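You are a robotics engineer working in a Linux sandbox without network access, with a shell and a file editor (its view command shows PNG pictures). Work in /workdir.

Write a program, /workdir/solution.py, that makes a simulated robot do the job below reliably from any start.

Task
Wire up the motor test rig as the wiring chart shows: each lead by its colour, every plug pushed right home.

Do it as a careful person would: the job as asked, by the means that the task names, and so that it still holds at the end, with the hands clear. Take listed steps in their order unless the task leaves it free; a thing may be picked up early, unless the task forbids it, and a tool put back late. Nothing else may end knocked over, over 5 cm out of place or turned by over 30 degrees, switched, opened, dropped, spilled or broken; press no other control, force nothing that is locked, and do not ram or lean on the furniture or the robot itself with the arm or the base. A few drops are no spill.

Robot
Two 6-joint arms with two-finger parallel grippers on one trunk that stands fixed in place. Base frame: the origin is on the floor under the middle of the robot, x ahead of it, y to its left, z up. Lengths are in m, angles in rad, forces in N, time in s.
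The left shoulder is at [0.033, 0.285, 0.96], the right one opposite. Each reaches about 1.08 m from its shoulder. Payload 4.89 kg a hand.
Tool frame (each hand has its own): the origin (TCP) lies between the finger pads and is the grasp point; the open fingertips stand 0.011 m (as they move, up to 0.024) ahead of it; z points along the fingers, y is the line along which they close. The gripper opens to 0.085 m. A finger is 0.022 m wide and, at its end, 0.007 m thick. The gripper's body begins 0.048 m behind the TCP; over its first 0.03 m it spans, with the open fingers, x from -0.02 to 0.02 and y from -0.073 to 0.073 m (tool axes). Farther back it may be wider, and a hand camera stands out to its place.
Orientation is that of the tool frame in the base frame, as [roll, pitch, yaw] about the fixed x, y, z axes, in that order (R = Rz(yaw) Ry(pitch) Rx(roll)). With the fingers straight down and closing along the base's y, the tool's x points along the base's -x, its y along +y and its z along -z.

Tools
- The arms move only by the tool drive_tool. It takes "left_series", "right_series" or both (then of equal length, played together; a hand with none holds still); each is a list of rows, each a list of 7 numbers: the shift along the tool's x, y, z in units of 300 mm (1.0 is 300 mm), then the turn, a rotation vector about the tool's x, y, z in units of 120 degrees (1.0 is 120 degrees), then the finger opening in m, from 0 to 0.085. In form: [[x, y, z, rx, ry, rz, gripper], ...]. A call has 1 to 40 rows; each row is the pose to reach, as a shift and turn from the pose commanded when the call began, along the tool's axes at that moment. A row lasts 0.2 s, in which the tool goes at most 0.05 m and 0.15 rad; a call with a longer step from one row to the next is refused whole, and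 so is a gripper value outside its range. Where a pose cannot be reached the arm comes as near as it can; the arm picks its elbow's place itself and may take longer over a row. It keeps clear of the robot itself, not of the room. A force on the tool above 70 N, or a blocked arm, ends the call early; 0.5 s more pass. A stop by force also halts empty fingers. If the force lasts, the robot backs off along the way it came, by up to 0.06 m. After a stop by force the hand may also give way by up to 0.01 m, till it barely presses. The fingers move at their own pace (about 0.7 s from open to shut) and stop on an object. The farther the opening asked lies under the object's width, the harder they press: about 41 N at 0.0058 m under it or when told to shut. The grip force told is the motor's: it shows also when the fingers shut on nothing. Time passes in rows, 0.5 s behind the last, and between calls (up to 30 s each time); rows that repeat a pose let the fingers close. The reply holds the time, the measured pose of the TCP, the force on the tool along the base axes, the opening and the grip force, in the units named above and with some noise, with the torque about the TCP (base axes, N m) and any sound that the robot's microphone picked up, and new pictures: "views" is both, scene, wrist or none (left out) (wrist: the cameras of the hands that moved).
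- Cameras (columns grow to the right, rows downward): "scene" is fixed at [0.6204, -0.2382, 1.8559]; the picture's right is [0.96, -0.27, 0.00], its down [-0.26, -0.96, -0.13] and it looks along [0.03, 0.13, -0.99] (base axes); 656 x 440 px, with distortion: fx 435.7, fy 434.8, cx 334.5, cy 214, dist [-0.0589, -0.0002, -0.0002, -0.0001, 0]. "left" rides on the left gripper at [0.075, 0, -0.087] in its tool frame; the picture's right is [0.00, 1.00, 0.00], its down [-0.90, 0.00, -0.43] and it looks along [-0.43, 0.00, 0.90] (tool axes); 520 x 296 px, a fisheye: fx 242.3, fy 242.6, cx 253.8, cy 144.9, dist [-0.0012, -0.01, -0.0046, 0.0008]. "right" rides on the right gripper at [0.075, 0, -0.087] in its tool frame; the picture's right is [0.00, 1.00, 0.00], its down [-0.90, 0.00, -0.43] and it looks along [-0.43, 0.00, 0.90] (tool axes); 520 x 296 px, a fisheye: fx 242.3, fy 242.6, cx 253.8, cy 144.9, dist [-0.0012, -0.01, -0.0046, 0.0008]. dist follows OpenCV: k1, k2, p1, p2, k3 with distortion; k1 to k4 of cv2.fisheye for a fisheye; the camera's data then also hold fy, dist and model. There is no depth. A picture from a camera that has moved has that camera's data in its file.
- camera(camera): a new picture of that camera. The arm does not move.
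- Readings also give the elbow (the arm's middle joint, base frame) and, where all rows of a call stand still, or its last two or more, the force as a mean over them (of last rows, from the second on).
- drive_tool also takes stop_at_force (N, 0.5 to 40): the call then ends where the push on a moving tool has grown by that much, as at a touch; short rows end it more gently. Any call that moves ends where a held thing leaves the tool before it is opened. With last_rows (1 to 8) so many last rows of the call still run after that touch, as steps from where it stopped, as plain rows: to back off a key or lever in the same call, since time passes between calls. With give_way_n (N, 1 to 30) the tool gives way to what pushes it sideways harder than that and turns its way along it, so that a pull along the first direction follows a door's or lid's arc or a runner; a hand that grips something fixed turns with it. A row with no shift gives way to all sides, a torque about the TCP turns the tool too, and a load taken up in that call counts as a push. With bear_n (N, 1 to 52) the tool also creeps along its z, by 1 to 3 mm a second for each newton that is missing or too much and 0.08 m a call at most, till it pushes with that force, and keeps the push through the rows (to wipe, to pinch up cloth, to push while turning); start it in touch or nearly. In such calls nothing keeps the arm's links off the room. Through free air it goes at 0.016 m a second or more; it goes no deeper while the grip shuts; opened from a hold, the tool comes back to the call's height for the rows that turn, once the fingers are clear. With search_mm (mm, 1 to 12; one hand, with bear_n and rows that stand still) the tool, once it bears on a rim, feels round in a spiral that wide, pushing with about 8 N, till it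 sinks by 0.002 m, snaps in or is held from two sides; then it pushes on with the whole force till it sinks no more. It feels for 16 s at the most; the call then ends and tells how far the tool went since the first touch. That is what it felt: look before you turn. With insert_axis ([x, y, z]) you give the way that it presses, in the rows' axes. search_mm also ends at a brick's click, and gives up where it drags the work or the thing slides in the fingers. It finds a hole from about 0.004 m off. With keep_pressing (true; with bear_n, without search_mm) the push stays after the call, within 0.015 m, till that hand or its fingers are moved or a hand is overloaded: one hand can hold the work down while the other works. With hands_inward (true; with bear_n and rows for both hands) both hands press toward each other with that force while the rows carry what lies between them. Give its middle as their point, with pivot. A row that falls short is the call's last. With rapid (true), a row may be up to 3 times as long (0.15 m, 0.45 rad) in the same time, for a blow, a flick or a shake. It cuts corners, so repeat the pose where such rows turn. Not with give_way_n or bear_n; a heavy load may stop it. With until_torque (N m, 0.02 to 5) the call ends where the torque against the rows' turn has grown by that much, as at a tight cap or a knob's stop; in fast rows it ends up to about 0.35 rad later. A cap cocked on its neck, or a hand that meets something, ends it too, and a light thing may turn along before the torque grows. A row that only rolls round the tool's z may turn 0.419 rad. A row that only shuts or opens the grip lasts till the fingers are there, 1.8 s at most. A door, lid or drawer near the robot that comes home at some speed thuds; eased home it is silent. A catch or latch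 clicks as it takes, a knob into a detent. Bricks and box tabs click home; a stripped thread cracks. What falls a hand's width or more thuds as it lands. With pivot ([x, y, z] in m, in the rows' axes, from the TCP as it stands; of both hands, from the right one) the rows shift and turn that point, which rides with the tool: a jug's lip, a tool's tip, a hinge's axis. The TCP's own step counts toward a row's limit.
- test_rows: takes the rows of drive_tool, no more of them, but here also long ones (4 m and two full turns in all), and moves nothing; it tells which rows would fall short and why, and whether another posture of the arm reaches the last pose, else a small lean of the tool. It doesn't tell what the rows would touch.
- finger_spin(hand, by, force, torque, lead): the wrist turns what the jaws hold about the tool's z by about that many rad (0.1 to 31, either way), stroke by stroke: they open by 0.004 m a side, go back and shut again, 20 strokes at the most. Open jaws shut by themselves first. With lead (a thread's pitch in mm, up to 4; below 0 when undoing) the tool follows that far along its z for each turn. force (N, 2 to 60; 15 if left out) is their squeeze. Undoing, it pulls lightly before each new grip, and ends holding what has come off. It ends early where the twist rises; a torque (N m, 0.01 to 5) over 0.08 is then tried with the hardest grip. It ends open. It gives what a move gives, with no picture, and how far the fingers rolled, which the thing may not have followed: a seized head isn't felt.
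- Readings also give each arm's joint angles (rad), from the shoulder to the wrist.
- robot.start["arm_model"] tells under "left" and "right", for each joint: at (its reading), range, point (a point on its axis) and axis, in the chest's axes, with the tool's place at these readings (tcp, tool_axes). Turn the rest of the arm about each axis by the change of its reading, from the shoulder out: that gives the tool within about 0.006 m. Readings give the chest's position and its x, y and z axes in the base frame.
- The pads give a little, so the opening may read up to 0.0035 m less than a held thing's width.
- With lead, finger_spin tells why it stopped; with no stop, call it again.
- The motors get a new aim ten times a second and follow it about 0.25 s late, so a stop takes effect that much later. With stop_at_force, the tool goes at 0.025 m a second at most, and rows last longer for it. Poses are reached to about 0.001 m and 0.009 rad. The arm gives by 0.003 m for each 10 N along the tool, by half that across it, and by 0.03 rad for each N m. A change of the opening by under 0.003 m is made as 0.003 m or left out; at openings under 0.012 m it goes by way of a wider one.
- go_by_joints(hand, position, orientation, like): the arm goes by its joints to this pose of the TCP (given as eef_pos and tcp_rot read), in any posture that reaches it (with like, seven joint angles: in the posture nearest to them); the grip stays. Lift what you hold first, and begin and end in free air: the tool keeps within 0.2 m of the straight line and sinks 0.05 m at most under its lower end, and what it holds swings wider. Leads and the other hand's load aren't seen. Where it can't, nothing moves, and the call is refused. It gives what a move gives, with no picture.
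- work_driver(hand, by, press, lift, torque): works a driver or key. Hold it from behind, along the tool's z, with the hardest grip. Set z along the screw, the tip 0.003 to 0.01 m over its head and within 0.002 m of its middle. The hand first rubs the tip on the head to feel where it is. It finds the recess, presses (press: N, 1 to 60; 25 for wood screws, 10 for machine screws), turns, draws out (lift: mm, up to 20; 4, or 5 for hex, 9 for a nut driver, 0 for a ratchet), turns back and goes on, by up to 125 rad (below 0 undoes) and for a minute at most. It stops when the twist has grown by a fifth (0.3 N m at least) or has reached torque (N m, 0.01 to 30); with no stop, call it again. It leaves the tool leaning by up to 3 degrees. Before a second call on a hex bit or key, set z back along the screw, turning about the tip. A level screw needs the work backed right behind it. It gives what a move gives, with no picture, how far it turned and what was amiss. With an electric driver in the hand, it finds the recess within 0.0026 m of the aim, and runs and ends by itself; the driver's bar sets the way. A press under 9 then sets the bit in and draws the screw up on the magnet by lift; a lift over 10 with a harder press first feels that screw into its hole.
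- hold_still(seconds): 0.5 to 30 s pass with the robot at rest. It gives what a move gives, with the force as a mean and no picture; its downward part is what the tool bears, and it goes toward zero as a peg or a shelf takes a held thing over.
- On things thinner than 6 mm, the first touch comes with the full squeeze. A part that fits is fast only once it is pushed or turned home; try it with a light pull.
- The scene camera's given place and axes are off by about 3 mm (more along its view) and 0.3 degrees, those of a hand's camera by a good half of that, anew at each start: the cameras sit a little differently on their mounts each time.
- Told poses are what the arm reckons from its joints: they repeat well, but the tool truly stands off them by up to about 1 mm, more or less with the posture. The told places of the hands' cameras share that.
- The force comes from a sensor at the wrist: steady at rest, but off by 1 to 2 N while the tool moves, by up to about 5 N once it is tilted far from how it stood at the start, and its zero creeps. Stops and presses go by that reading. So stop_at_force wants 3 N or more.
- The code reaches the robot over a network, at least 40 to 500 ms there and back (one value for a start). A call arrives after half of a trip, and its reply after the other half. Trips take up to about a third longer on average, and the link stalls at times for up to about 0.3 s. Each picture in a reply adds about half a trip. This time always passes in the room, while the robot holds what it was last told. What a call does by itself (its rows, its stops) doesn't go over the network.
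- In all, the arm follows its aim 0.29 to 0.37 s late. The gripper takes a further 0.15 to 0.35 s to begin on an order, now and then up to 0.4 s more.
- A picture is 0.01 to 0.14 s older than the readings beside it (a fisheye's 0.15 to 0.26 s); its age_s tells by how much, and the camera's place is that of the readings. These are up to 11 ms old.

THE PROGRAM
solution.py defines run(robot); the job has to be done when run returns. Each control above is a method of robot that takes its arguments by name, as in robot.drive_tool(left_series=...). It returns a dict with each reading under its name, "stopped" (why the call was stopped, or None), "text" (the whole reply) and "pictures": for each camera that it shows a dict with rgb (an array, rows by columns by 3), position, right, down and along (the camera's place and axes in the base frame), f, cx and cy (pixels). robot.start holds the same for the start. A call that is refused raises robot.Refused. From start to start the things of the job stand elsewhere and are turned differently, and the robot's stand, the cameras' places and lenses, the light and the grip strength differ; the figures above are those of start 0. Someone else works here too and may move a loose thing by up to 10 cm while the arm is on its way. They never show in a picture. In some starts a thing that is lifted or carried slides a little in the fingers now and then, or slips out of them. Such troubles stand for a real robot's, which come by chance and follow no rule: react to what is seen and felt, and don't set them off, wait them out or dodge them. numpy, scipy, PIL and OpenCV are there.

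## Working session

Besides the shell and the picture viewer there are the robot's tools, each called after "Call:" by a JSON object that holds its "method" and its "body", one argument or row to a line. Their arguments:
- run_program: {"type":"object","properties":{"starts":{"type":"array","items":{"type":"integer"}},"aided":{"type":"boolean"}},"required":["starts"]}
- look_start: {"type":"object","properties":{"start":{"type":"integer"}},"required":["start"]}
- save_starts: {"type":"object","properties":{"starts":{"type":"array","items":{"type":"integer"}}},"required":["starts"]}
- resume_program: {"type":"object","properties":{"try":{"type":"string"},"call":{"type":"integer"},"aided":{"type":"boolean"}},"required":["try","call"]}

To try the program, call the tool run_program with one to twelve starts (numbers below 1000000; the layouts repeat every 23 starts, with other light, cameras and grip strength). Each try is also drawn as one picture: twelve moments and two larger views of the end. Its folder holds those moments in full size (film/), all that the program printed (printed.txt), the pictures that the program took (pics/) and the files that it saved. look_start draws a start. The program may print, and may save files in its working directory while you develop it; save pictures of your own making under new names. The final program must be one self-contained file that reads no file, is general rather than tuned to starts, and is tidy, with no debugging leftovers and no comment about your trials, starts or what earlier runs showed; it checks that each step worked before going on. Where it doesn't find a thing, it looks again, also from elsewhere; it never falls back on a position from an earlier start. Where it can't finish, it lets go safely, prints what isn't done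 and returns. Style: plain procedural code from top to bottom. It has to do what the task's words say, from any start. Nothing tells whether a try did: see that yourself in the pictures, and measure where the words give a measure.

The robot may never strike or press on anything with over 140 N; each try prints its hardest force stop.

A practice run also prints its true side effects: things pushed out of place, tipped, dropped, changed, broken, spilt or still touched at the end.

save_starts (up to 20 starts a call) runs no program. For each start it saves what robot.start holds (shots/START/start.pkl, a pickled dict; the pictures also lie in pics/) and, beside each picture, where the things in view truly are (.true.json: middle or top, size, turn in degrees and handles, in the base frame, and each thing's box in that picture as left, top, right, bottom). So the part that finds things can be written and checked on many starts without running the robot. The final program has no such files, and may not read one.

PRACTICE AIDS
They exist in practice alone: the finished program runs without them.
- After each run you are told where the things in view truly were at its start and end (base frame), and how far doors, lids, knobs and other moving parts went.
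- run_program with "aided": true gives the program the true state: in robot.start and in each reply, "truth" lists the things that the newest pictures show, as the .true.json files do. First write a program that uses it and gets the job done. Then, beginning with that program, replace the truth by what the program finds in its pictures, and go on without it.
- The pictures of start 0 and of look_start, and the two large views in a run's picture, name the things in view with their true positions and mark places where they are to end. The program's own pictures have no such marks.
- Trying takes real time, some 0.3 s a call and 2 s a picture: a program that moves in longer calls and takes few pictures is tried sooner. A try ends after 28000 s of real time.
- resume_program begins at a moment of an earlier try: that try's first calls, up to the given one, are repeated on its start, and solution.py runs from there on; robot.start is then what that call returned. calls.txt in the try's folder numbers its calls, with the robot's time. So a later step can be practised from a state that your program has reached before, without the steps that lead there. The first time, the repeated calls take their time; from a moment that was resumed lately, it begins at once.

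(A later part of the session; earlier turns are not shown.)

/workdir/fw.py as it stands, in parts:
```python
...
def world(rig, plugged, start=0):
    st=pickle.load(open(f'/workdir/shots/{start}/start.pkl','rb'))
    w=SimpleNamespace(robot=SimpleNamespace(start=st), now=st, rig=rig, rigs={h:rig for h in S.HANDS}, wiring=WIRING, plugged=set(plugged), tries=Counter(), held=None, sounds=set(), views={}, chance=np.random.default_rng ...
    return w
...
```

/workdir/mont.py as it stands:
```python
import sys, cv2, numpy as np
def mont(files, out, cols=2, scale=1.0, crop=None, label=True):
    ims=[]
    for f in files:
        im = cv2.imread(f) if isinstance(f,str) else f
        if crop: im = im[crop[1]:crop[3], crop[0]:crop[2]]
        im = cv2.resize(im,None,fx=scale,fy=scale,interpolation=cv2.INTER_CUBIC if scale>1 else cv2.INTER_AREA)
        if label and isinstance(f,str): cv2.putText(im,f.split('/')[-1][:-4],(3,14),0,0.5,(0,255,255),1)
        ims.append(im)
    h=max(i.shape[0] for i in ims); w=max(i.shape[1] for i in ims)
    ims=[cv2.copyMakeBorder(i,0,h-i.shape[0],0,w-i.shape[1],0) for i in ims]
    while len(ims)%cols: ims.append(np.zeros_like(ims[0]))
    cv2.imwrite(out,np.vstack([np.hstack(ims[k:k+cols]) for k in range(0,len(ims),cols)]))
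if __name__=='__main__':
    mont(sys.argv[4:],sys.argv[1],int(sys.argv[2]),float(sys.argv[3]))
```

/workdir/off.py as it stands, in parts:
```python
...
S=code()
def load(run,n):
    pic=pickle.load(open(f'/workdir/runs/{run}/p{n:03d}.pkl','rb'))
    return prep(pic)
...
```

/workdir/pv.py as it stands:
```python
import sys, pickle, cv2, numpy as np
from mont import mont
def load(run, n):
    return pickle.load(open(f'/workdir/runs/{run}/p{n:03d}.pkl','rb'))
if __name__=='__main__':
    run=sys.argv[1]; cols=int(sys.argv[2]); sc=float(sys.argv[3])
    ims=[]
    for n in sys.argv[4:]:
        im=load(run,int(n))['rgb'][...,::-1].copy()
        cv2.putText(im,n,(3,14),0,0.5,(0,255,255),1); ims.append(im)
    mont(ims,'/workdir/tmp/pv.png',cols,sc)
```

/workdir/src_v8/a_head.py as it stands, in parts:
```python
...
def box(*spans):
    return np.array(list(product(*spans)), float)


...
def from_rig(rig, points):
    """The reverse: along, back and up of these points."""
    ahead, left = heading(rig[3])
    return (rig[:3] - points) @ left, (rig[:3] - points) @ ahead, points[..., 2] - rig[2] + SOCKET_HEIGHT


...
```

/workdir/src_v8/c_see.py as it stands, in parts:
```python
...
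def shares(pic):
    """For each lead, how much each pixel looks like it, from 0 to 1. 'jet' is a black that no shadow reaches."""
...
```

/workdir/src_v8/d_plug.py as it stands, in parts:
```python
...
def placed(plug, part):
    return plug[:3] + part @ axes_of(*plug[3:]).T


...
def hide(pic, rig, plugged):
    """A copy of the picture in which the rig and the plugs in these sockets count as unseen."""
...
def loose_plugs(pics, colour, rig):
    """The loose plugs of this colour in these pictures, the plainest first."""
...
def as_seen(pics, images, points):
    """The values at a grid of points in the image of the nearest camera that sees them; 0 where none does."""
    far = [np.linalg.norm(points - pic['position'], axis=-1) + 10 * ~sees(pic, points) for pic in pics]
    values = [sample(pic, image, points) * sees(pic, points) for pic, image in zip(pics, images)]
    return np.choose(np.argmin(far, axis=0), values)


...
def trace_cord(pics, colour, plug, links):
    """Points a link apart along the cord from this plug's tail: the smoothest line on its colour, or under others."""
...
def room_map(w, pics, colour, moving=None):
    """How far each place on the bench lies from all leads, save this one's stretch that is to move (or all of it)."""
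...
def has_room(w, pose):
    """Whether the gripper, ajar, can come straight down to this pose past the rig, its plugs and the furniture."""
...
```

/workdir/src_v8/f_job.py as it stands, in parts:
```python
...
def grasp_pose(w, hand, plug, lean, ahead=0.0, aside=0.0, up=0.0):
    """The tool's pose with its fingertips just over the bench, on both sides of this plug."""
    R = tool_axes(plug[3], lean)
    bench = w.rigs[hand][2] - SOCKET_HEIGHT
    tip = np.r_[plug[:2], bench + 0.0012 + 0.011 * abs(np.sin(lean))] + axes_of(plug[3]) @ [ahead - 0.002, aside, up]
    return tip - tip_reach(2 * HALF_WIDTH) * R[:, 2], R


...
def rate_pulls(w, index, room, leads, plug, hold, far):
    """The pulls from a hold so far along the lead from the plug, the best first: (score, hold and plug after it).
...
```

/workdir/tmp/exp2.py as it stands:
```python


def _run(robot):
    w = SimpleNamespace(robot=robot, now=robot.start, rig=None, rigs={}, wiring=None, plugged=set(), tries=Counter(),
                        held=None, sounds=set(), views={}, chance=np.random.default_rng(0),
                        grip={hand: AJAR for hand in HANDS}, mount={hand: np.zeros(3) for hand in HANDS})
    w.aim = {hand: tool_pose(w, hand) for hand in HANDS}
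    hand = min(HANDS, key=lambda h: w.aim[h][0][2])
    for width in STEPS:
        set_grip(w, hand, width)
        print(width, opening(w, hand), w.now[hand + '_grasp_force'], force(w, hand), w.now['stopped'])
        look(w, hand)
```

Call:
{"method": "resume_program", "body": {
  "try": "025_start2013",
  "call": 240,
  "aided": true
}}

```text
start 2013: the program ran to its end; ended at 502 s after 12 calls; force stops 0; side effects: rig red lead b is still touched; rig red lead is still touched; picture: runs/026_start2013/film.png
truly, at the start (base frame, m): red lead middle [0.611, 0.324, 0.742]; red plug middle [0.742, 0.337, 0.747], turned -100.0 degrees; red plug middle [0.729, 0.266, 0.747], turned -100.0 degrees; yellow lead middle [0.66, 0.007, 0.743]; yellow plug middle [0.736, 0.114, 0.747], turned -51.0 degrees; yellow plug middle [0.781, 0.058, 0.747], turned -50.0 degrees; black lead middle [0.649, -0.125, 0.744]; black plug middle [0.753, -0.043, 0.747], turned -67.0 degrees; black plug middle [0.78, -0.111, 0.747], turned -68.0 degrees; green lead middle [0.671, -0.284, 0.743]; green plug middle [0.791, -0.23, 0.747], turned -81.0 degrees; green plug middle [0.802, -0.301, 0.747], turned -81.0 degrees; blue lead middle [0.731, -0.422, 0.743]; blue plug middle [0.862, -0.432, 0.747], turned -110.0 degrees; blue plug middle [0.837, -0.5, 0.747], turned -110.0 degrees
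truly, at the end (base frame, m): red lead middle [0.685, 0.257, 0.753]; red plug middle [0.854, 0.192, 0.792], turned -91.0 degrees; red plug middle [0.73, 0.266, 0.748], turned -85.0 degrees; yellow lead middle [0.764, 0.073, 0.766]; yellow plug middle [0.854, 0.248, 0.792], turned -90.0 degrees; yellow plug middle [0.854, -0.102, 0.792], turned -90.0 degrees; black lead middle [0.758, -0.126, 0.77]; black plug middle [0.854, 0.045, 0.792], turned -90.0 degrees; black plug middle [0.854, -0.297, 0.792], turned -90.0 degrees; green lead middle [0.713, -0.273, 0.752]; green plug middle [0.798, -0.229, 0.747], turned -105.0 degrees; green plug middle [0.854, -0.351, 0.792], turned -90.0 degrees; blue lead middle [0.731, -0.207, 0.762]; blue plug middle [0.854, -0.158, 0.792], turned -90.0 degrees; blue plug middle [0.854, -0.243, 0.792], turned -90.0 degrees
0.0225 0.0232 0.5 [1.57 0.64 3.69] None
0.019 0.0192 1.2 [1.31 1.34 3.88] None
0.016 0.0173 2.5 [1.05 0.73 4.08] None
0.013 0.0147 7.7 [1.17 0.67 3.74] None
0.008 0.0144 32.5 [ 1.  -0.7  3.4] stopped in row 3 (left hand): the held thing left the tool; the commanded pose is now the measured one
0 0.0147 42.3 [0.71 0.19 3.36] None
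```

```bash
cd /workdir && python3 pv.py 026_start2013 3 1.0 1 2 3 4 5 6; ( cat src/[a-z]_*.py tmp/exp2.py; echo "STEPS=[0]" ) > solution.py
```

```text
(no output)
```

Call:
{"method": "resume_program", "body": {
  "try": "025_start2013",
  "call": 240,
  "aided": true
}}

```text
start 2013: the program ran to its end; ended at 493 s after 2 calls; force stops 0; side effects: rig red lead b is still touched; rig red lead is still touched; picture: runs/027_start2013/film.png
truly, at the start (base frame, m): red lead middle [0.611, 0.324, 0.742]; red plug middle [0.742, 0.337, 0.747], turned -100.0 degrees; red plug middle [0.729, 0.266, 0.747], turned -100.0 degrees; yellow lead middle [0.66, 0.007, 0.743]; yellow plug middle [0.736, 0.114, 0.747], turned -51.0 degrees; yellow plug middle [0.781, 0.058, 0.747], turned -50.0 degrees; black lead middle [0.649, -0.125, 0.744]; black plug middle [0.753, -0.043, 0.747], turned -67.0 degrees; black plug middle [0.78, -0.111, 0.747], turned -68.0 degrees; green lead middle [0.671, -0.284, 0.743]; green plug middle [0.791, -0.23, 0.747], turned -81.0 degrees; green plug middle [0.802, -0.301, 0.747], turned -81.0 degrees; blue lead middle [0.731, -0.422, 0.743]; blue plug middle [0.862, -0.432, 0.747], turned -110.0 degrees; blue plug middle [0.837, -0.5, 0.747], turned -110.0 degrees
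truly, at the end (base frame, m): red lead middle [0.686, 0.257, 0.753]; red plug middle [0.854, 0.192, 0.792], turned -91.0 degrees; red plug middle [0.73, 0.266, 0.747], turned -85.0 degrees; yellow lead middle [0.764, 0.073, 0.766]; yellow plug middle [0.854, 0.248, 0.792], turned -90.0 degrees; yellow plug middle [0.854, -0.102, 0.792], turned -90.0 degrees; black lead middle [0.758, -0.126, 0.77]; black plug middle [0.854, 0.045, 0.792], turned -90.0 degrees; black plug middle [0.854, -0.297, 0.792], turned -90.0 degrees; green lead middle [0.713, -0.273, 0.752]; green plug middle [0.798, -0.229, 0.747], turned -105.0 degrees; green plug middle [0.854, -0.351, 0.792], turned -90.0 degrees; blue lead middle [0.731, -0.207, 0.762]; blue plug middle [0.854, -0.158, 0.792], turned -90.0 degrees; blue plug middle [0.854, -0.243, 0.792], turned -90.0 degrees
0 0.0144 41.5 [1.4  0.11 4.08] None
```

View /workdir/tmp/pv.png

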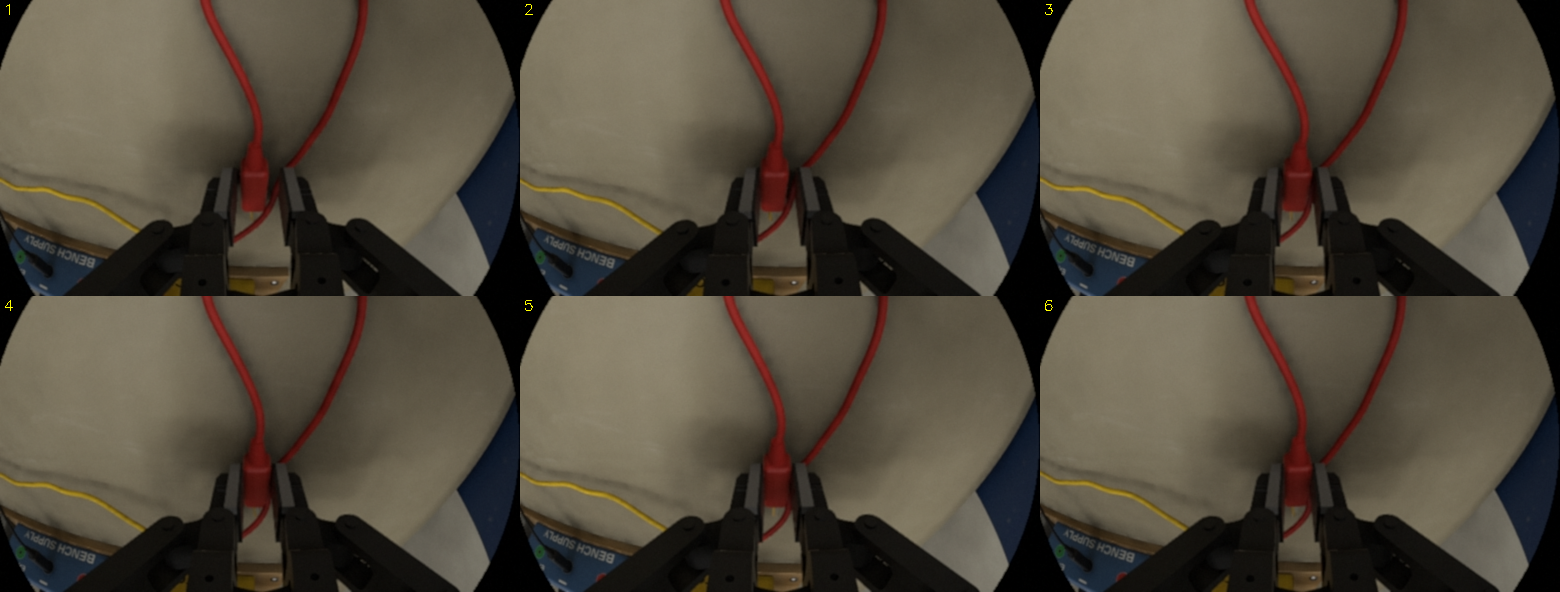

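```bash
cd /workdir && cat > t51.py <<'EOF'
import pickle,re,numpy as np
R=pickle.load(open('tmp/t50.pkl','rb'))
logs={}
def ctx(run,n):
    L=logs.setdefault(run,open(f'runs/{run}/log.txt').read().split('\n'))
    i=next(i for i,l in enumerate(L) if l.startswith(f'  p{n:03d} down'))
    way=next((l for l in L[i::-1] if l.startswith('way')),'')
    m=re.search(r'\[(.*?)\]',way); way=[float(x) for x in m[1].split(',')] if m else None
    short=next((l for l in L[i:i-3:-1] if l.startswith('short')),'short -1').split()[1]
    c=next(l for l in L[i::-1] if l.startswith('      c'))
    F=re.search(r'F\[(.*?)\]',c)[1].split()
    return way,float(short),float(F[2])
rows=[]
for run,n,colour,ov,wd,c,N,seen in R:
    way,short,fz=ctx(run,n)
    own=c[colour] if colour!='black' else -1
    foreign=max(c[k] for k in ('red','yellow','green','blue') if k!=colour)
    rows.append((run,n,colour,wd,own,foreign,way,short,fz))
pickle.dump(rows,open('tmp/t51.pkl','wb'))
for name,sel in (('normal',[r for r in rows if not r[0].startswith(('025','016','017x'))]),('stress',[r for r in rows if r[0].startswith('025')])):
    print(name,len(sel),'shut',sum(bool(r[6] and len(r[6])>3 and r[6][3]) for r in sel),'own>30',sum(r[4]>30 for r in sel),'foreign>30',sum(r[5]>30 for r in sel))
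from collections import Counter
print(Counter(r[0][:3] for r in rows))
for r in rows:
    if r[4]>14 and r[2]!='yellow' or r[4]>30 or r[5]>30: print(*r)
EOF
python3 t51.py
```

```text
normal 493 shut 17 own>30 2 foreign>30 9
stress 132 shut 33 own>30 9 foreign>30 12
Counter({'025': 132, '024': 123, '019': 122, '015': 121, '012': 118, '023': 5, '013': 1, '014': 1, '018': 1, '022': 1})
012_start124 94 blue 0.0176 22 0 None -1.0 1.0
015_start145 55 black 0.0141 -1 85 [0.25, 0.0, 0.0, 0.0] 0.0 0.0
015_start149 36 black 0.014 -1 88 [0.25, -0.02, 0.0, 0.0] 0.0 0.0
019_start162 24 red 0.0139 0 197 [0.25, 0.0, 0.008, 1.0] 0.0038 3.0
019_start162 44 black 0.0139 -1 35 [0.25, 0.0, 0.0, 0.0] 0.0 1.0
019_start162 85 blue 0.0139 0 103 [0.25, -0.016, 0.0, 0.0] 0.0 -0.0
019_start180 67 red 0.0192 54 0 [0.1, 0.024, 0.0, 0.0] 0.0 -0.0
023_start1009 28 blue 0.014 0 52 [0.25, -0.024, 0.0, 0.0] 0.0 -1.0
024_start1013 24 red 0.014 0 157 [0.25, 0.0, 0.008, 1.0] 0.0 7.0
024_start1019 56 green None 0 266 [0.25, 0.0, -0.016, 1.0] 0.0053 4.0
024_start1022 71 red 0.0139 42 0 [0.25, 0.0, 0.0, 1.0] 0.0 1.0
024_start1032 69 blue 0.014 0 37 [0.25, -0.02, 0.0, 0.0] 0.0 -1.0
025_start2005 58 green 0.0141 17 0 [0.25, 0.0, 0.0, 1.0] 0.0 -0.0
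025_start2007 45 blue 0.0147 156 0 [0.25, 0.0, 0.0, 1.0] 0.0 3.0
025_start2007 62 black 0.014 -1 56 [0.25, -0.004, 0.0, 0.0] 0.0 -0.0
025_start2007 68 green 0.014 0 32 [0.25, 0.0, 0.0, 0.0] 0.0 1.0
025_start2007 80 blue 0.014 0 126 [0.25, 0.0, 0.0, 0.0] 0.0 1.0
025_start2009 18 blue 0.014 18 0 [0.25, 0.0, 0.0, 0.0] 0.0 1.0
025_start2009 49 red 0.014 0 75 [0.25, 0.0, 0.008, 1.0] 0.0 -0.0
025_start2011 18 black 0.014 -1 65 [0.25, 0.0, 0.0, 0.0] 0.0 1.0
025_start2013 69 red 0.0 149 0 [0.25, 0.0, 0.0, 1.0] 0.0 3.0
025_start2013 73 red 0.0141 0 59 [0.25, -0.02, 0.0, 1.0] 0.0 -1.0
025_start2015 51 blue 0.0177 25 0 [0.25, 0.008, 0.0, 0.0] 0.0 -0.0
025_start2015 55 blue 0.0139 195 0 [0.25, 0.0, 0.0, 1.0] 0.0 0.0
025_start2015 73 blue 0.0 108 0 [0.25, 0.0, 0.0, 1.0] 0.0 2.0
025_start2015 77 blue 0.0139 351 0 [0.25, 0.0, 0.0, 1.0] 0.0035 3.0
025_start2015 82 blue 0.0139 0 65 [0.25, 0.0, 0.0, 0.0] 0.0 -0.0
025_start2015 88 black 0.0139 -1 126 [0.25, 0.0, 0.016, 1.0] 0.0 0.0
025_start2017 37 blue 0.014 45 0 [0.1, 0.0, 0.0, 1.0] 0.0 0.0
025_start2019 30 red 0.0139 58 0 [0.25, 0.008, 0.0, 0.0] 0.0 -0.0
025_start2021 51 black 0.0141 -1 60 [0.25, -0.02, 0.0, 0.0] 0.0 -1.0
025_start2021 95 black 0.0191 -1 68 [0.25, -0.024, 0.0, 0.0] 0.0 1.0
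025_start2023 36 green 0.0139 0 50 [0.25, -0.012, 0.0, 0.0] 0.0 -0.0
025_start2023 95 blue 0.0145 240 68 [0.25, -0.02, 0.0, 1.0] 0.0 0.0
025_start2023 104 blue 0.0139 15 0 [0.25, 0.0, 0.0, 1.0] 0.0 1.0
025_start2023 109 blue 0.0145 41 16 [0.25, -0.02, 0.0, 0.0] 0.0 0.0
```

```bash
cd /workdir && cat > t52.py <<'EOF'
import pickle,numpy as np
from off import *
R=pickle.load(open('tmp/t50.pkl','rb')); Q=pickle.load(open('tmp/t51.pkl','rb'))
out=[]
for (run,n,colour,ov,wd,c,N,seen),q in zip(R,Q):
    pic=load(run,n)
    pts=S.placed(seen,S.box(np.linspace(-0.011,0.009,11),(-0.014,-0.012,-0.01,0.01,0.012,0.014),[-0.003]))
    k={h:int((S.as_seen([pic],[S.shares(pic)[h]],pts[None])>0.6).sum()) for h in S.HUES}
    own=k.get(colour,-1); foreign=max(v for h,v in k.items() if h!=colour)
    out.append((run,n,colour,round(ov,2),wd,q[4],q[5],own,foreign))
pickle.dump(out,open('tmp/t52.pkl','wb'))
for r in out:
    if r[7]>0 or r[8]>0 or r[5]>30: print(*r)
EOF
python3 t52.py
```

```text
012_start124 94 blue 0.88 0.0176 22 0 1 0
015_start145 55 black 0.74 0.0141 -1 85 -1 6
015_start153 36 black 0.64 0.0139 -1 23 -1 1
019_start162 24 red 0.92 0.0139 0 197 0 5
019_start162 44 black 0.71 0.0139 -1 35 -1 1
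019_start180 67 red 0.8 0.0192 54 0 6 0
024_start1013 24 red 0.91 0.014 0 157 0 3
024_start1019 56 green 0.41 None 0 266 0 4
024_start1022 71 red 0.86 0.0139 42 0 0 0
025_start2003 57 black 0.68 0.014 -1 2 -1 1
025_start2007 45 blue 0.88 0.0147 156 0 4 0
025_start2007 68 green 0.89 0.014 0 32 0 1
025_start2007 80 blue 0.86 0.014 0 126 0 14
025_start2009 18 blue 0.81 0.014 18 0 2 0
025_start2011 18 black 0.7 0.014 -1 65 -1 5
025_start2013 69 red 0.83 0.0 149 0 5 0
025_start2015 51 blue 0.89 0.0177 25 0 1 0
025_start2015 55 blue 0.8 0.0139 195 0 3 0
025_start2015 73 blue 0.84 0.0 108 0 9 0
025_start2015 77 blue 0.8 0.0139 351 0 25 0
025_start2015 88 black 0.51 0.0139 -1 126 -1 11
025_start2017 37 blue 0.87 0.014 45 0 0 0
025_start2019 30 red 0.81 0.0139 58 0 7 0
025_start2021 95 black 0.57 0.0191 -1 68 -1 8
025_start2023 69 red 0.9 None 0 0 0 3
025_start2023 95 blue 0.67 0.0145 240 68 17 0
025_start2023 109 blue 0.84 0.0145 41 16 3 0
```

```bash
cd /workdir && grep -v '^      ' runs/025_start2005/log.txt | tail -75 | head -45 | cut -c1-170; echo; grep -v '^      ' runs/025_start2011/log.txt | tail -24 | cut -c1-170; ls runs/025_start2005/p*.pkl | tail -1;  ls runs/025_start2011/p*.pkl | tail -1
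```

```text
socket 4 green [ 0.778 -0.082  0.747 -2.797  0.   ]
turn right None
ROUND 21 missing set() tries {7: 1, 5: 1, 8: 1, 3: 1, 2: 1, 1: 1, 6: 2, 9: 1, 4: 11, 0: 1}
socket 4 green [ 0.779 -0.083  0.747 -2.575  0.   ]
take blocked []
ROUND 22 missing set() tries {7: 1, 5: 1, 8: 1, 3: 1, 2: 1, 1: 1, 6: 2, 9: 1, 4: 12, 0: 1}
socket 4 green [ 0.785 -0.085  0.747 -2.847  0.   ]
turn right None
ROUND 23 missing set() tries {7: 1, 5: 1, 8: 1, 3: 1, 2: 1, 1: 1, 6: 2, 9: 1, 4: 13, 0: 1}
socket 4 green [ 0.778 -0.082  0.747 -2.789  0.   ]
turn right None
ROUND 24 missing set() tries {7: 1, 5: 1, 8: 1, 3: 1, 2: 1, 1: 1, 6: 2, 9: 1, 4: 14, 0: 1}
socket 4 green [ 0.777 -0.084  0.747 -2.638  0.   ]
take blocked []
ROUND 25 missing set() tries {7: 1, 5: 1, 8: 1, 3: 1, 2: 1, 1: 1, 6: 2, 9: 1, 4: 15, 0: 1}
socket 4 green [ 0.784 -0.085  0.747 -2.869  0.   ]
turn right None
ROUND 26 missing set() tries {7: 1, 5: 1, 8: 1, 3: 1, 2: 1, 1: 1, 6: 2, 9: 1, 4: 16, 0: 1}
socket 4 green [ 0.777 -0.082  0.747 -2.799  0.   ]
turn right None
ROUND 27 missing set() tries {7: 1, 5: 1, 8: 1, 3: 1, 2: 1, 1: 1, 6: 2, 9: 1, 4: 17, 0: 1}
socket 4 green [ 0.78  -0.083  0.747 -2.517  0.   ]
take blocked []
ROUND 28 missing set() tries {7: 1, 5: 1, 8: 1, 3: 1, 2: 1, 1: 1, 6: 2, 9: 1, 4: 18, 0: 1}
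socket 4 green [ 0.785 -0.085  0.747 -2.849  0.   ]
turn right None
ROUND 29 missing set() tries {7: 1, 5: 1, 8: 1, 3: 1, 2: 1, 1: 1, 6: 2, 9: 1, 4: 19, 0: 1}
socket 4 green [ 0.778 -0.082  0.747 -2.796  0.   ]
turn right None
ROUND 30 missing set() tries {7: 1, 5: 1, 8: 1, 3: 1, 2: 1, 1: 1, 6: 2, 9: 1, 4: 20, 0: 1}
socket 4 green [ 0.781 -0.083  0.747 -2.669  0.   ]
take blocked []
ROUND 31 missing set() tries {7: 1, 5: 1, 8: 1, 3: 1, 2: 1, 1: 1, 6: 2, 9: 1, 4: 21, 0: 1}
socket 4 green [ 0.786 -0.086  0.747 -2.822  0.   ]
turn right None
ROUND 32 missing set() tries {7: 1, 5: 1, 8: 1, 3: 1, 2: 1, 1: 1, 6: 2, 9: 1, 4: 22, 0: 1}
socket 4 green [ 0.778 -0.082  0.747 -2.792  0.   ]
turn right None
ROUND 33 missing set() tries {7: 1, 5: 1, 8: 1, 3: 1, 2: 1, 1: 1, 6: 2, 9: 1, 4: 23, 0: 1}
socket 4 green [ 0.779 -0.083  0.747 -2.585  0.   ]
take blocked []
ROUND 34 missing set() tries {7: 1, 5: 1, 8: 1, 3: 1, 2: 1, 1: 1, 6: 2, 9: 1, 4: 24, 0: 1}
socket 4 green [ 0.785 -0.085  0.747 -2.841  0.   ]
turn right None
ROUND 35 missing set() tries {7: 1, 5: 1, 8: 1, 3: 1, 2: 1, 1: 1, 6: 2, 9: 1, 4: 25, 0: 1}

socket 3 black [ 0.833 -0.003  0.747  1.239  0.   ]
take blocked []
ROUND 38 missing set() tries {5: 1, 8: 1, 4: 1, 6: 1, 2: 1, 0: 2, 9: 1, 3: 28, 1: 1, 7: 1}
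socket 3 black [ 0.835 -0.002  0.747  1.098  0.   ]
take blocked []
ROUND 39 missing set() tries {5: 1, 8: 1, 4: 1, 6: 1, 2: 1, 0: 2, 9: 1, 3: 29, 1: 1, 7: 1}
socket 3 black [ 0.833 -0.002  0.747  1.256  0.   ]
take blocked []
ROUND 40 missing set() tries {5: 1, 8: 1, 4: 1, 6: 1, 2: 1, 0: 2, 9: 1, 3: 30, 1: 1, 7: 1}
socket 3 black [ 0.834 -0.003  0.747  1.224  0.   ]
take blocked []
ROUND 41 missing set() tries {5: 1, 8: 1, 4: 1, 6: 1, 2: 1, 0: 2, 9: 1, 3: 31, 1: 1, 7: 1}
socket 3 black [ 0.836 -0.004  0.747  1.061  0.   ]
take blocked []
ROUND 42 missing set() tries {5: 1, 8: 1, 4: 1, 6: 1, 2: 1, 0: 2, 9: 1, 3: 32, 1: 1, 7: 1}
socket 3 black [ 0.833 -0.002  0.747  1.26   0.   ]
take blocked []
ROUND 43 missing set() tries {5: 1, 8: 1, 4: 1, 6: 1, 2: 1, 0: 2, 9: 1, 3: 33, 1: 1, 7: 1}
socket 3 black [ 0.834 -0.003  0.747  1.229  0.   ]
take blocked []
ROUND 44 missing set() tries {5: 1, 8: 1, 4: 1, 6: 1, 2: 1, 0: 2, 9: 1, 3: 34, 1: 1, 7: 1}
socket 3 black [ 0.834 -0.002  0.747  1.163  0.   ]
take blocked []
real time 1376
runs/025_start2005/p163.pkl
runs/025_start2011/p136.pkl
```

```bash
cd /workdir && python3 pv.py 025_start2005 3 1.2 161 162 163 && cp tmp/pv.png tmp/pv_a.png && python3 pv.py 025_start2011 3 1.2 132 134 135 && python3 -c "
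import cv2,numpy as np
a=cv2.imread('tmp/pv_a.png');b=cv2.imread('tmp/pv.png');cv2.imwrite('tmp/pv.png',np.r_[a,b])"; cat fw.py; grep -v '^      ' runs/025_start2005/log.txt | grep -A4 'socket 4' | head -60 | cut -c1-200
```

```text
import pickle, numpy as np
from collections import Counter
from types import SimpleNamespace
from off import S
WIRING=('yellow','red','red','black','green','yellow','blue','blue','black','green')
def world(rig, plugged, start=0):
    st=pickle.load(open(f'/workdir/shots/{start}/start.pkl','rb'))
    w=SimpleNamespace(robot=SimpleNamespace(start=st), now=st, rig=rig, rigs={h:rig for h in S.HANDS}, wiring=WIRING, plugged=set(plugged), tries=Counter(), held=None, sounds=set(), views={}, chance=np.random.default_rng(0))
    return w
S.note=lambda *a: print('   note',*a)
S.report=lambda *a: None
np.set_printoptions(suppress=True, precision=3, linewidth=200)
socket 4 green [ 0.753 -0.215  0.747 -1.475  0.   ]
take blocked []
tug right 0.0 [ 0.684 -0.181  0.747 -1.21   0.   ] [ 0.684 -0.321  0.747 -1.21   0.   ] after [ 0.726 -0.256  0.747 -1.475  0.   ] 51 [0. 0. 0. 0.]
tug right 0.0 [ 0.683 -0.174  0.747 -1.304  0.   ] [ 0.683 -0.314  0.747 -1.304  0.   ] after [ 0.73  -0.248  0.747 -1.475  0.   ] 51 [ 0.     0.    -0.016  1.   ]
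short 0.0047
--
socket 4 green [ 0.728 -0.208  0.747 -1.888  0.   ]
  p066 high r green [ 0.725 -0.21   0.747 -1.8   -0.   ] ov 0.89 err [  0.7   0.6  -1.3  -1.2 -13. ]
way [0.25, 0.0, 0.0, 1.0] 527
short 0.0
  p067 down r green [ 0.723 -0.211  0.747 -1.917 -0.002] ov 0.78 err [  1.    0.1   0.4  -0.9 -13.1]
--
socket 4 green [ 0.78  -0.083  0.747 -2.592  0.   ]
take blocked []
ROUND 13 missing set() tries {7: 1, 5: 1, 8: 1, 3: 1, 2: 1, 1: 1, 6: 2, 9: 1, 4: 3, 0: 1}
socket 4 green [ 0.785 -0.086  0.747 -2.828  0.   ]
turn right None
ROUND 14 missing set() tries {7: 1, 5: 1, 8: 1, 3: 1, 2: 1, 1: 1, 6: 2, 9: 1, 4: 4, 0: 1}
socket 4 green [ 0.777 -0.082  0.747 -2.795  0.   ]
turn right None
ROUND 15 missing set() tries {7: 1, 5: 1, 8: 1, 3: 1, 2: 1, 1: 1, 6: 2, 9: 1, 4: 5, 0: 1}
socket 4 green [ 0.777 -0.084  0.747 -2.63   0.   ]
take blocked []
ROUND 16 missing set() tries {7: 1, 5: 1, 8: 1, 3: 1, 2: 1, 1: 1, 6: 2, 9: 1, 4: 6, 0: 1}
socket 4 green [ 0.786 -0.085  0.747 -2.84   0.   ]
turn right None
ROUND 17 missing set() tries {7: 1, 5: 1, 8: 1, 3: 1, 2: 1, 1: 1, 6: 2, 9: 1, 4: 7, 0: 1}
socket 4 green [ 0.778 -0.082  0.747 -2.795  0.   ]
turn right None
ROUND 18 missing set() tries {7: 1, 5: 1, 8: 1, 3: 1, 2: 1, 1: 1, 6: 2, 9: 1, 4: 8, 0: 1}
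socket 4 green [ 0.78  -0.082  0.747 -2.625  0.   ]
take blocked []
ROUND 19 missing set() tries {7: 1, 5: 1, 8: 1, 3: 1, 2: 1, 1: 1, 6: 2, 9: 1, 4: 9, 0: 1}
socket 4 green [ 0.786 -0.085  0.747 -2.83   0.   ]
turn right None
ROUND 20 missing set() tries {7: 1, 5: 1, 8: 1, 3: 1, 2: 1, 1: 1, 6: 2, 9: 1, 4: 10, 0: 1}
socket 4 green [ 0.778 -0.082  0.747 -2.797  0.   ]
turn right None
ROUND 21 missing set() tries {7: 1, 5: 1, 8: 1, 3: 1, 2: 1, 1: 1, 6: 2, 9: 1, 4: 11, 0: 1}
socket 4 green [ 0.779 -0.083  0.747 -2.575  0.   ]
take blocked []
ROUND 22 missing set() tries {7: 1, 5: 1, 8: 1, 3: 1, 2: 1, 1: 1, 6: 2, 9: 1, 4: 12, 0: 1}
socket 4 green [ 0.785 -0.085  0.747 -2.847  0.   ]
turn right None
ROUND 23 missing set() tries {7: 1, 5: 1, 8: 1, 3: 1, 2: 1, 1: 1, 6: 2, 9: 1, 4: 13, 0: 1}
socket 4 green [ 0.778 -0.082  0.747 -2.789  0.   ]
turn right None
ROUND 24 missing set() tries {7: 1, 5: 1, 8: 1, 3: 1, 2: 1, 1: 1, 6: 2, 9: 1, 4: 14, 0: 1}
socket 4 green [ 0.777 -0.084  0.747 -2.638  0.   ]
take blocked []
ROUND 25 missing set() tries {7: 1, 5: 1, 8: 1, 3: 1, 2: 1, 1: 1, 6: 2, 9: 1, 4: 15, 0: 1}
socket 4 green [ 0.784 -0.085  0.747 -2.869  0.   ]
turn right None
ROUND 26 missing set() tries {7: 1, 5: 1, 8: 1, 3: 1, 2: 1, 1: 1, 6: 2, 9: 1, 4: 16, 0: 1}
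socket 4 green [ 0.777 -0.082  0.747 -2.799  0.   ]
turn right None
ROUND 27 missing set() tries {7: 1, 5: 1, 8: 1, 3: 1, 2: 1, 1: 1, 6: 2, 9: 1, 4: 17, 0: 1}
socket 4 green [ 0.78  -0.083  0.747 -2.517  0.   ]
take blocked []
ROUND 28 missing set() tries {7: 1, 5: 1, 8: 1, 3: 1, 2: 1, 1: 1, 6: 2, 9: 1, 4: 18, 0: 1}
```

View /workdir/tmp/pv.png

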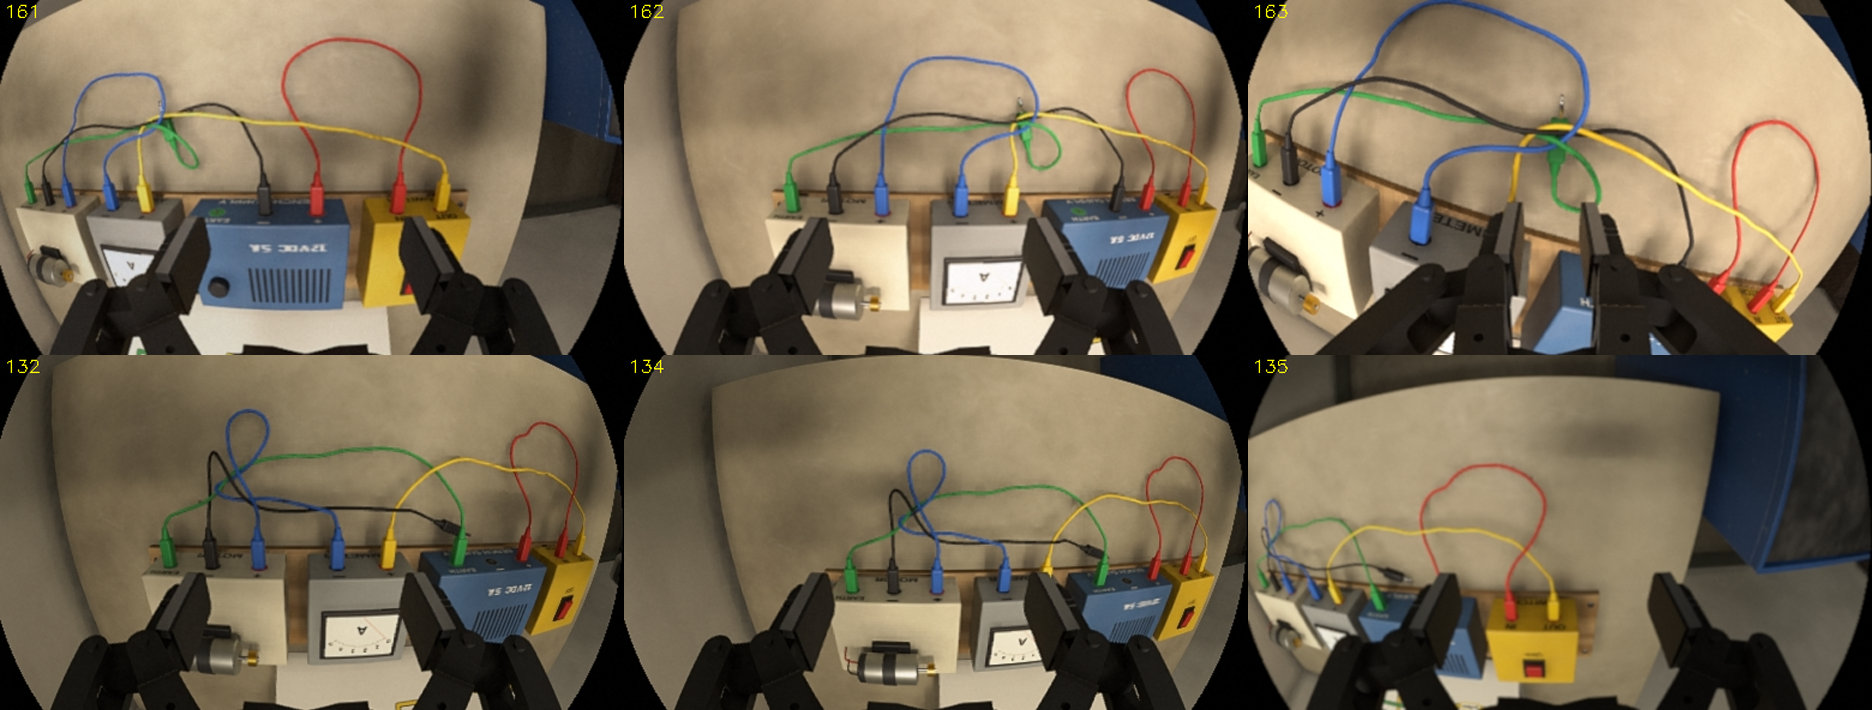

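```bash
cd /workdir && cat > t53.py <<'EOF'
from fw import *
from off import load
import sys
run,ns,index='025_start2011',(133,134),3
pics=[load(run,n) for n in ns]
w=world(pics[0]['rig'],pics[0]['plugged'],10); w.tries[index]=14
pics=[S.hide(p,w.rig,w.plugged) for p in pics]
plug=S.loose_plugs(pics,'black',w.rig)[0]; print(plug,S.from_rig(w.rig,plug[:3]))
cord=S.trace_cord(pics,'black',plug,50)
room=S.room_map(w,pics,'black',np.r_[np.linspace(2*plug[:3]-cord[0],cord[0],8),cord])
for k in range(3,len(cord)-2,2):
    x,y,_=cord[k-2]-cord[k+2]; hold=np.r_[cord[k,:2],plug[2],np.arctan(y/(x+1e-9)),0]
    far=0.031+k*S.LINK
    opts=S.rate_pulls(w,index,room,[],plug,hold,far)
    rooms={d:[l for l in S.CORD_LEANS if S.has_room(w,S.grasp_pose(w,'right',hold-[0,0,0,d*np.sign(hold[3]),0],l))] for d in (0,0.4,0.7)}
    print(k,np.round(S.from_rig(w.rig,hold[:3]),3)[:2],hold[3].round(2),len(opts),rooms)
EOF
python3 t53.py
```

```text
[ 0.834 -0.003  0.747  1.229  0.   ] (np.float64(0.24976236654453085), np.float64(0.027646090907962276), np.float64(0.007018859828334653))
3 [0.293 0.043] 1.23 23 {0: [], 0.4: [], 0.7: []}
5 [0.302 0.046] 1.38 23 {0: [], 0.4: [], 0.7: []}
7 [0.312 0.047] -1.57 25 {0: [], 0.4: [], 0.7: []}
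9 [0.322 0.046] -1.54 18 {0: [], 0.4: [], 0.7: []}
11 [0.332 0.046] -1.54 17 {0: [], 0.4: [], 0.7: []}
13 [0.342 0.046] -1.57 16 {0: [], 0.4: [], 0.7: []}
15 [0.352 0.046] 1.51 15 {0: [], 0.4: [], 0.7: []}
17 [0.362 0.047] 1.51 14 {0: [], 0.4: [], 0.7: []}
19 [0.372 0.047] -1.57 14 {0: [], 0.4: [], 0.7: []}
21 [0.382 0.047] 1.54 14 {0: [], 0.4: [], 0.7: []}
23 [0.392 0.048] 1.51 14 {0: [], 0.4: [], 0.7: []}
25 [0.402 0.048] -1.51 14 {0: [], 0.4: [], 0.7: []}
27 [0.412 0.047] -1.44 13 {0: [], 0.4: [], 0.7: []}
29 [0.422 0.046] -1.48 13 {0: [], 0.4: [], 0.7: []}
31 [0.432 0.045] -1.57 12 {0: [], 0.4: [], 0.7: []}
33 [0.442 0.046] 1.51 12 {0: [], 0.4: [], 0.7: []}
35 [0.452 0.046] -1.57 11 {0: [], 0.4: [], 0.7: []}
37 [0.462 0.046] -1.57 11 {0: [], 0.4: [], 0.7: []}
39 [0.472 0.046] 1.42 11 {0: [], 0.4: [], 0.7: []}
41 [0.482 0.049] 1.26 11 {0: [], 0.4: [], 0.7: []}
43 [0.491 0.052] 1.14 11 {0: [], 0.4: [], 0.7: []}
45 [0.5   0.057] 0.92 12 {0: [], 0.4: [], 0.7: []}
47 [0.507 0.064] 0.7 12 {0: [], 0.4: [0.45, 0.6], 0.7: [0.25, 0.45, 0.6]}
```

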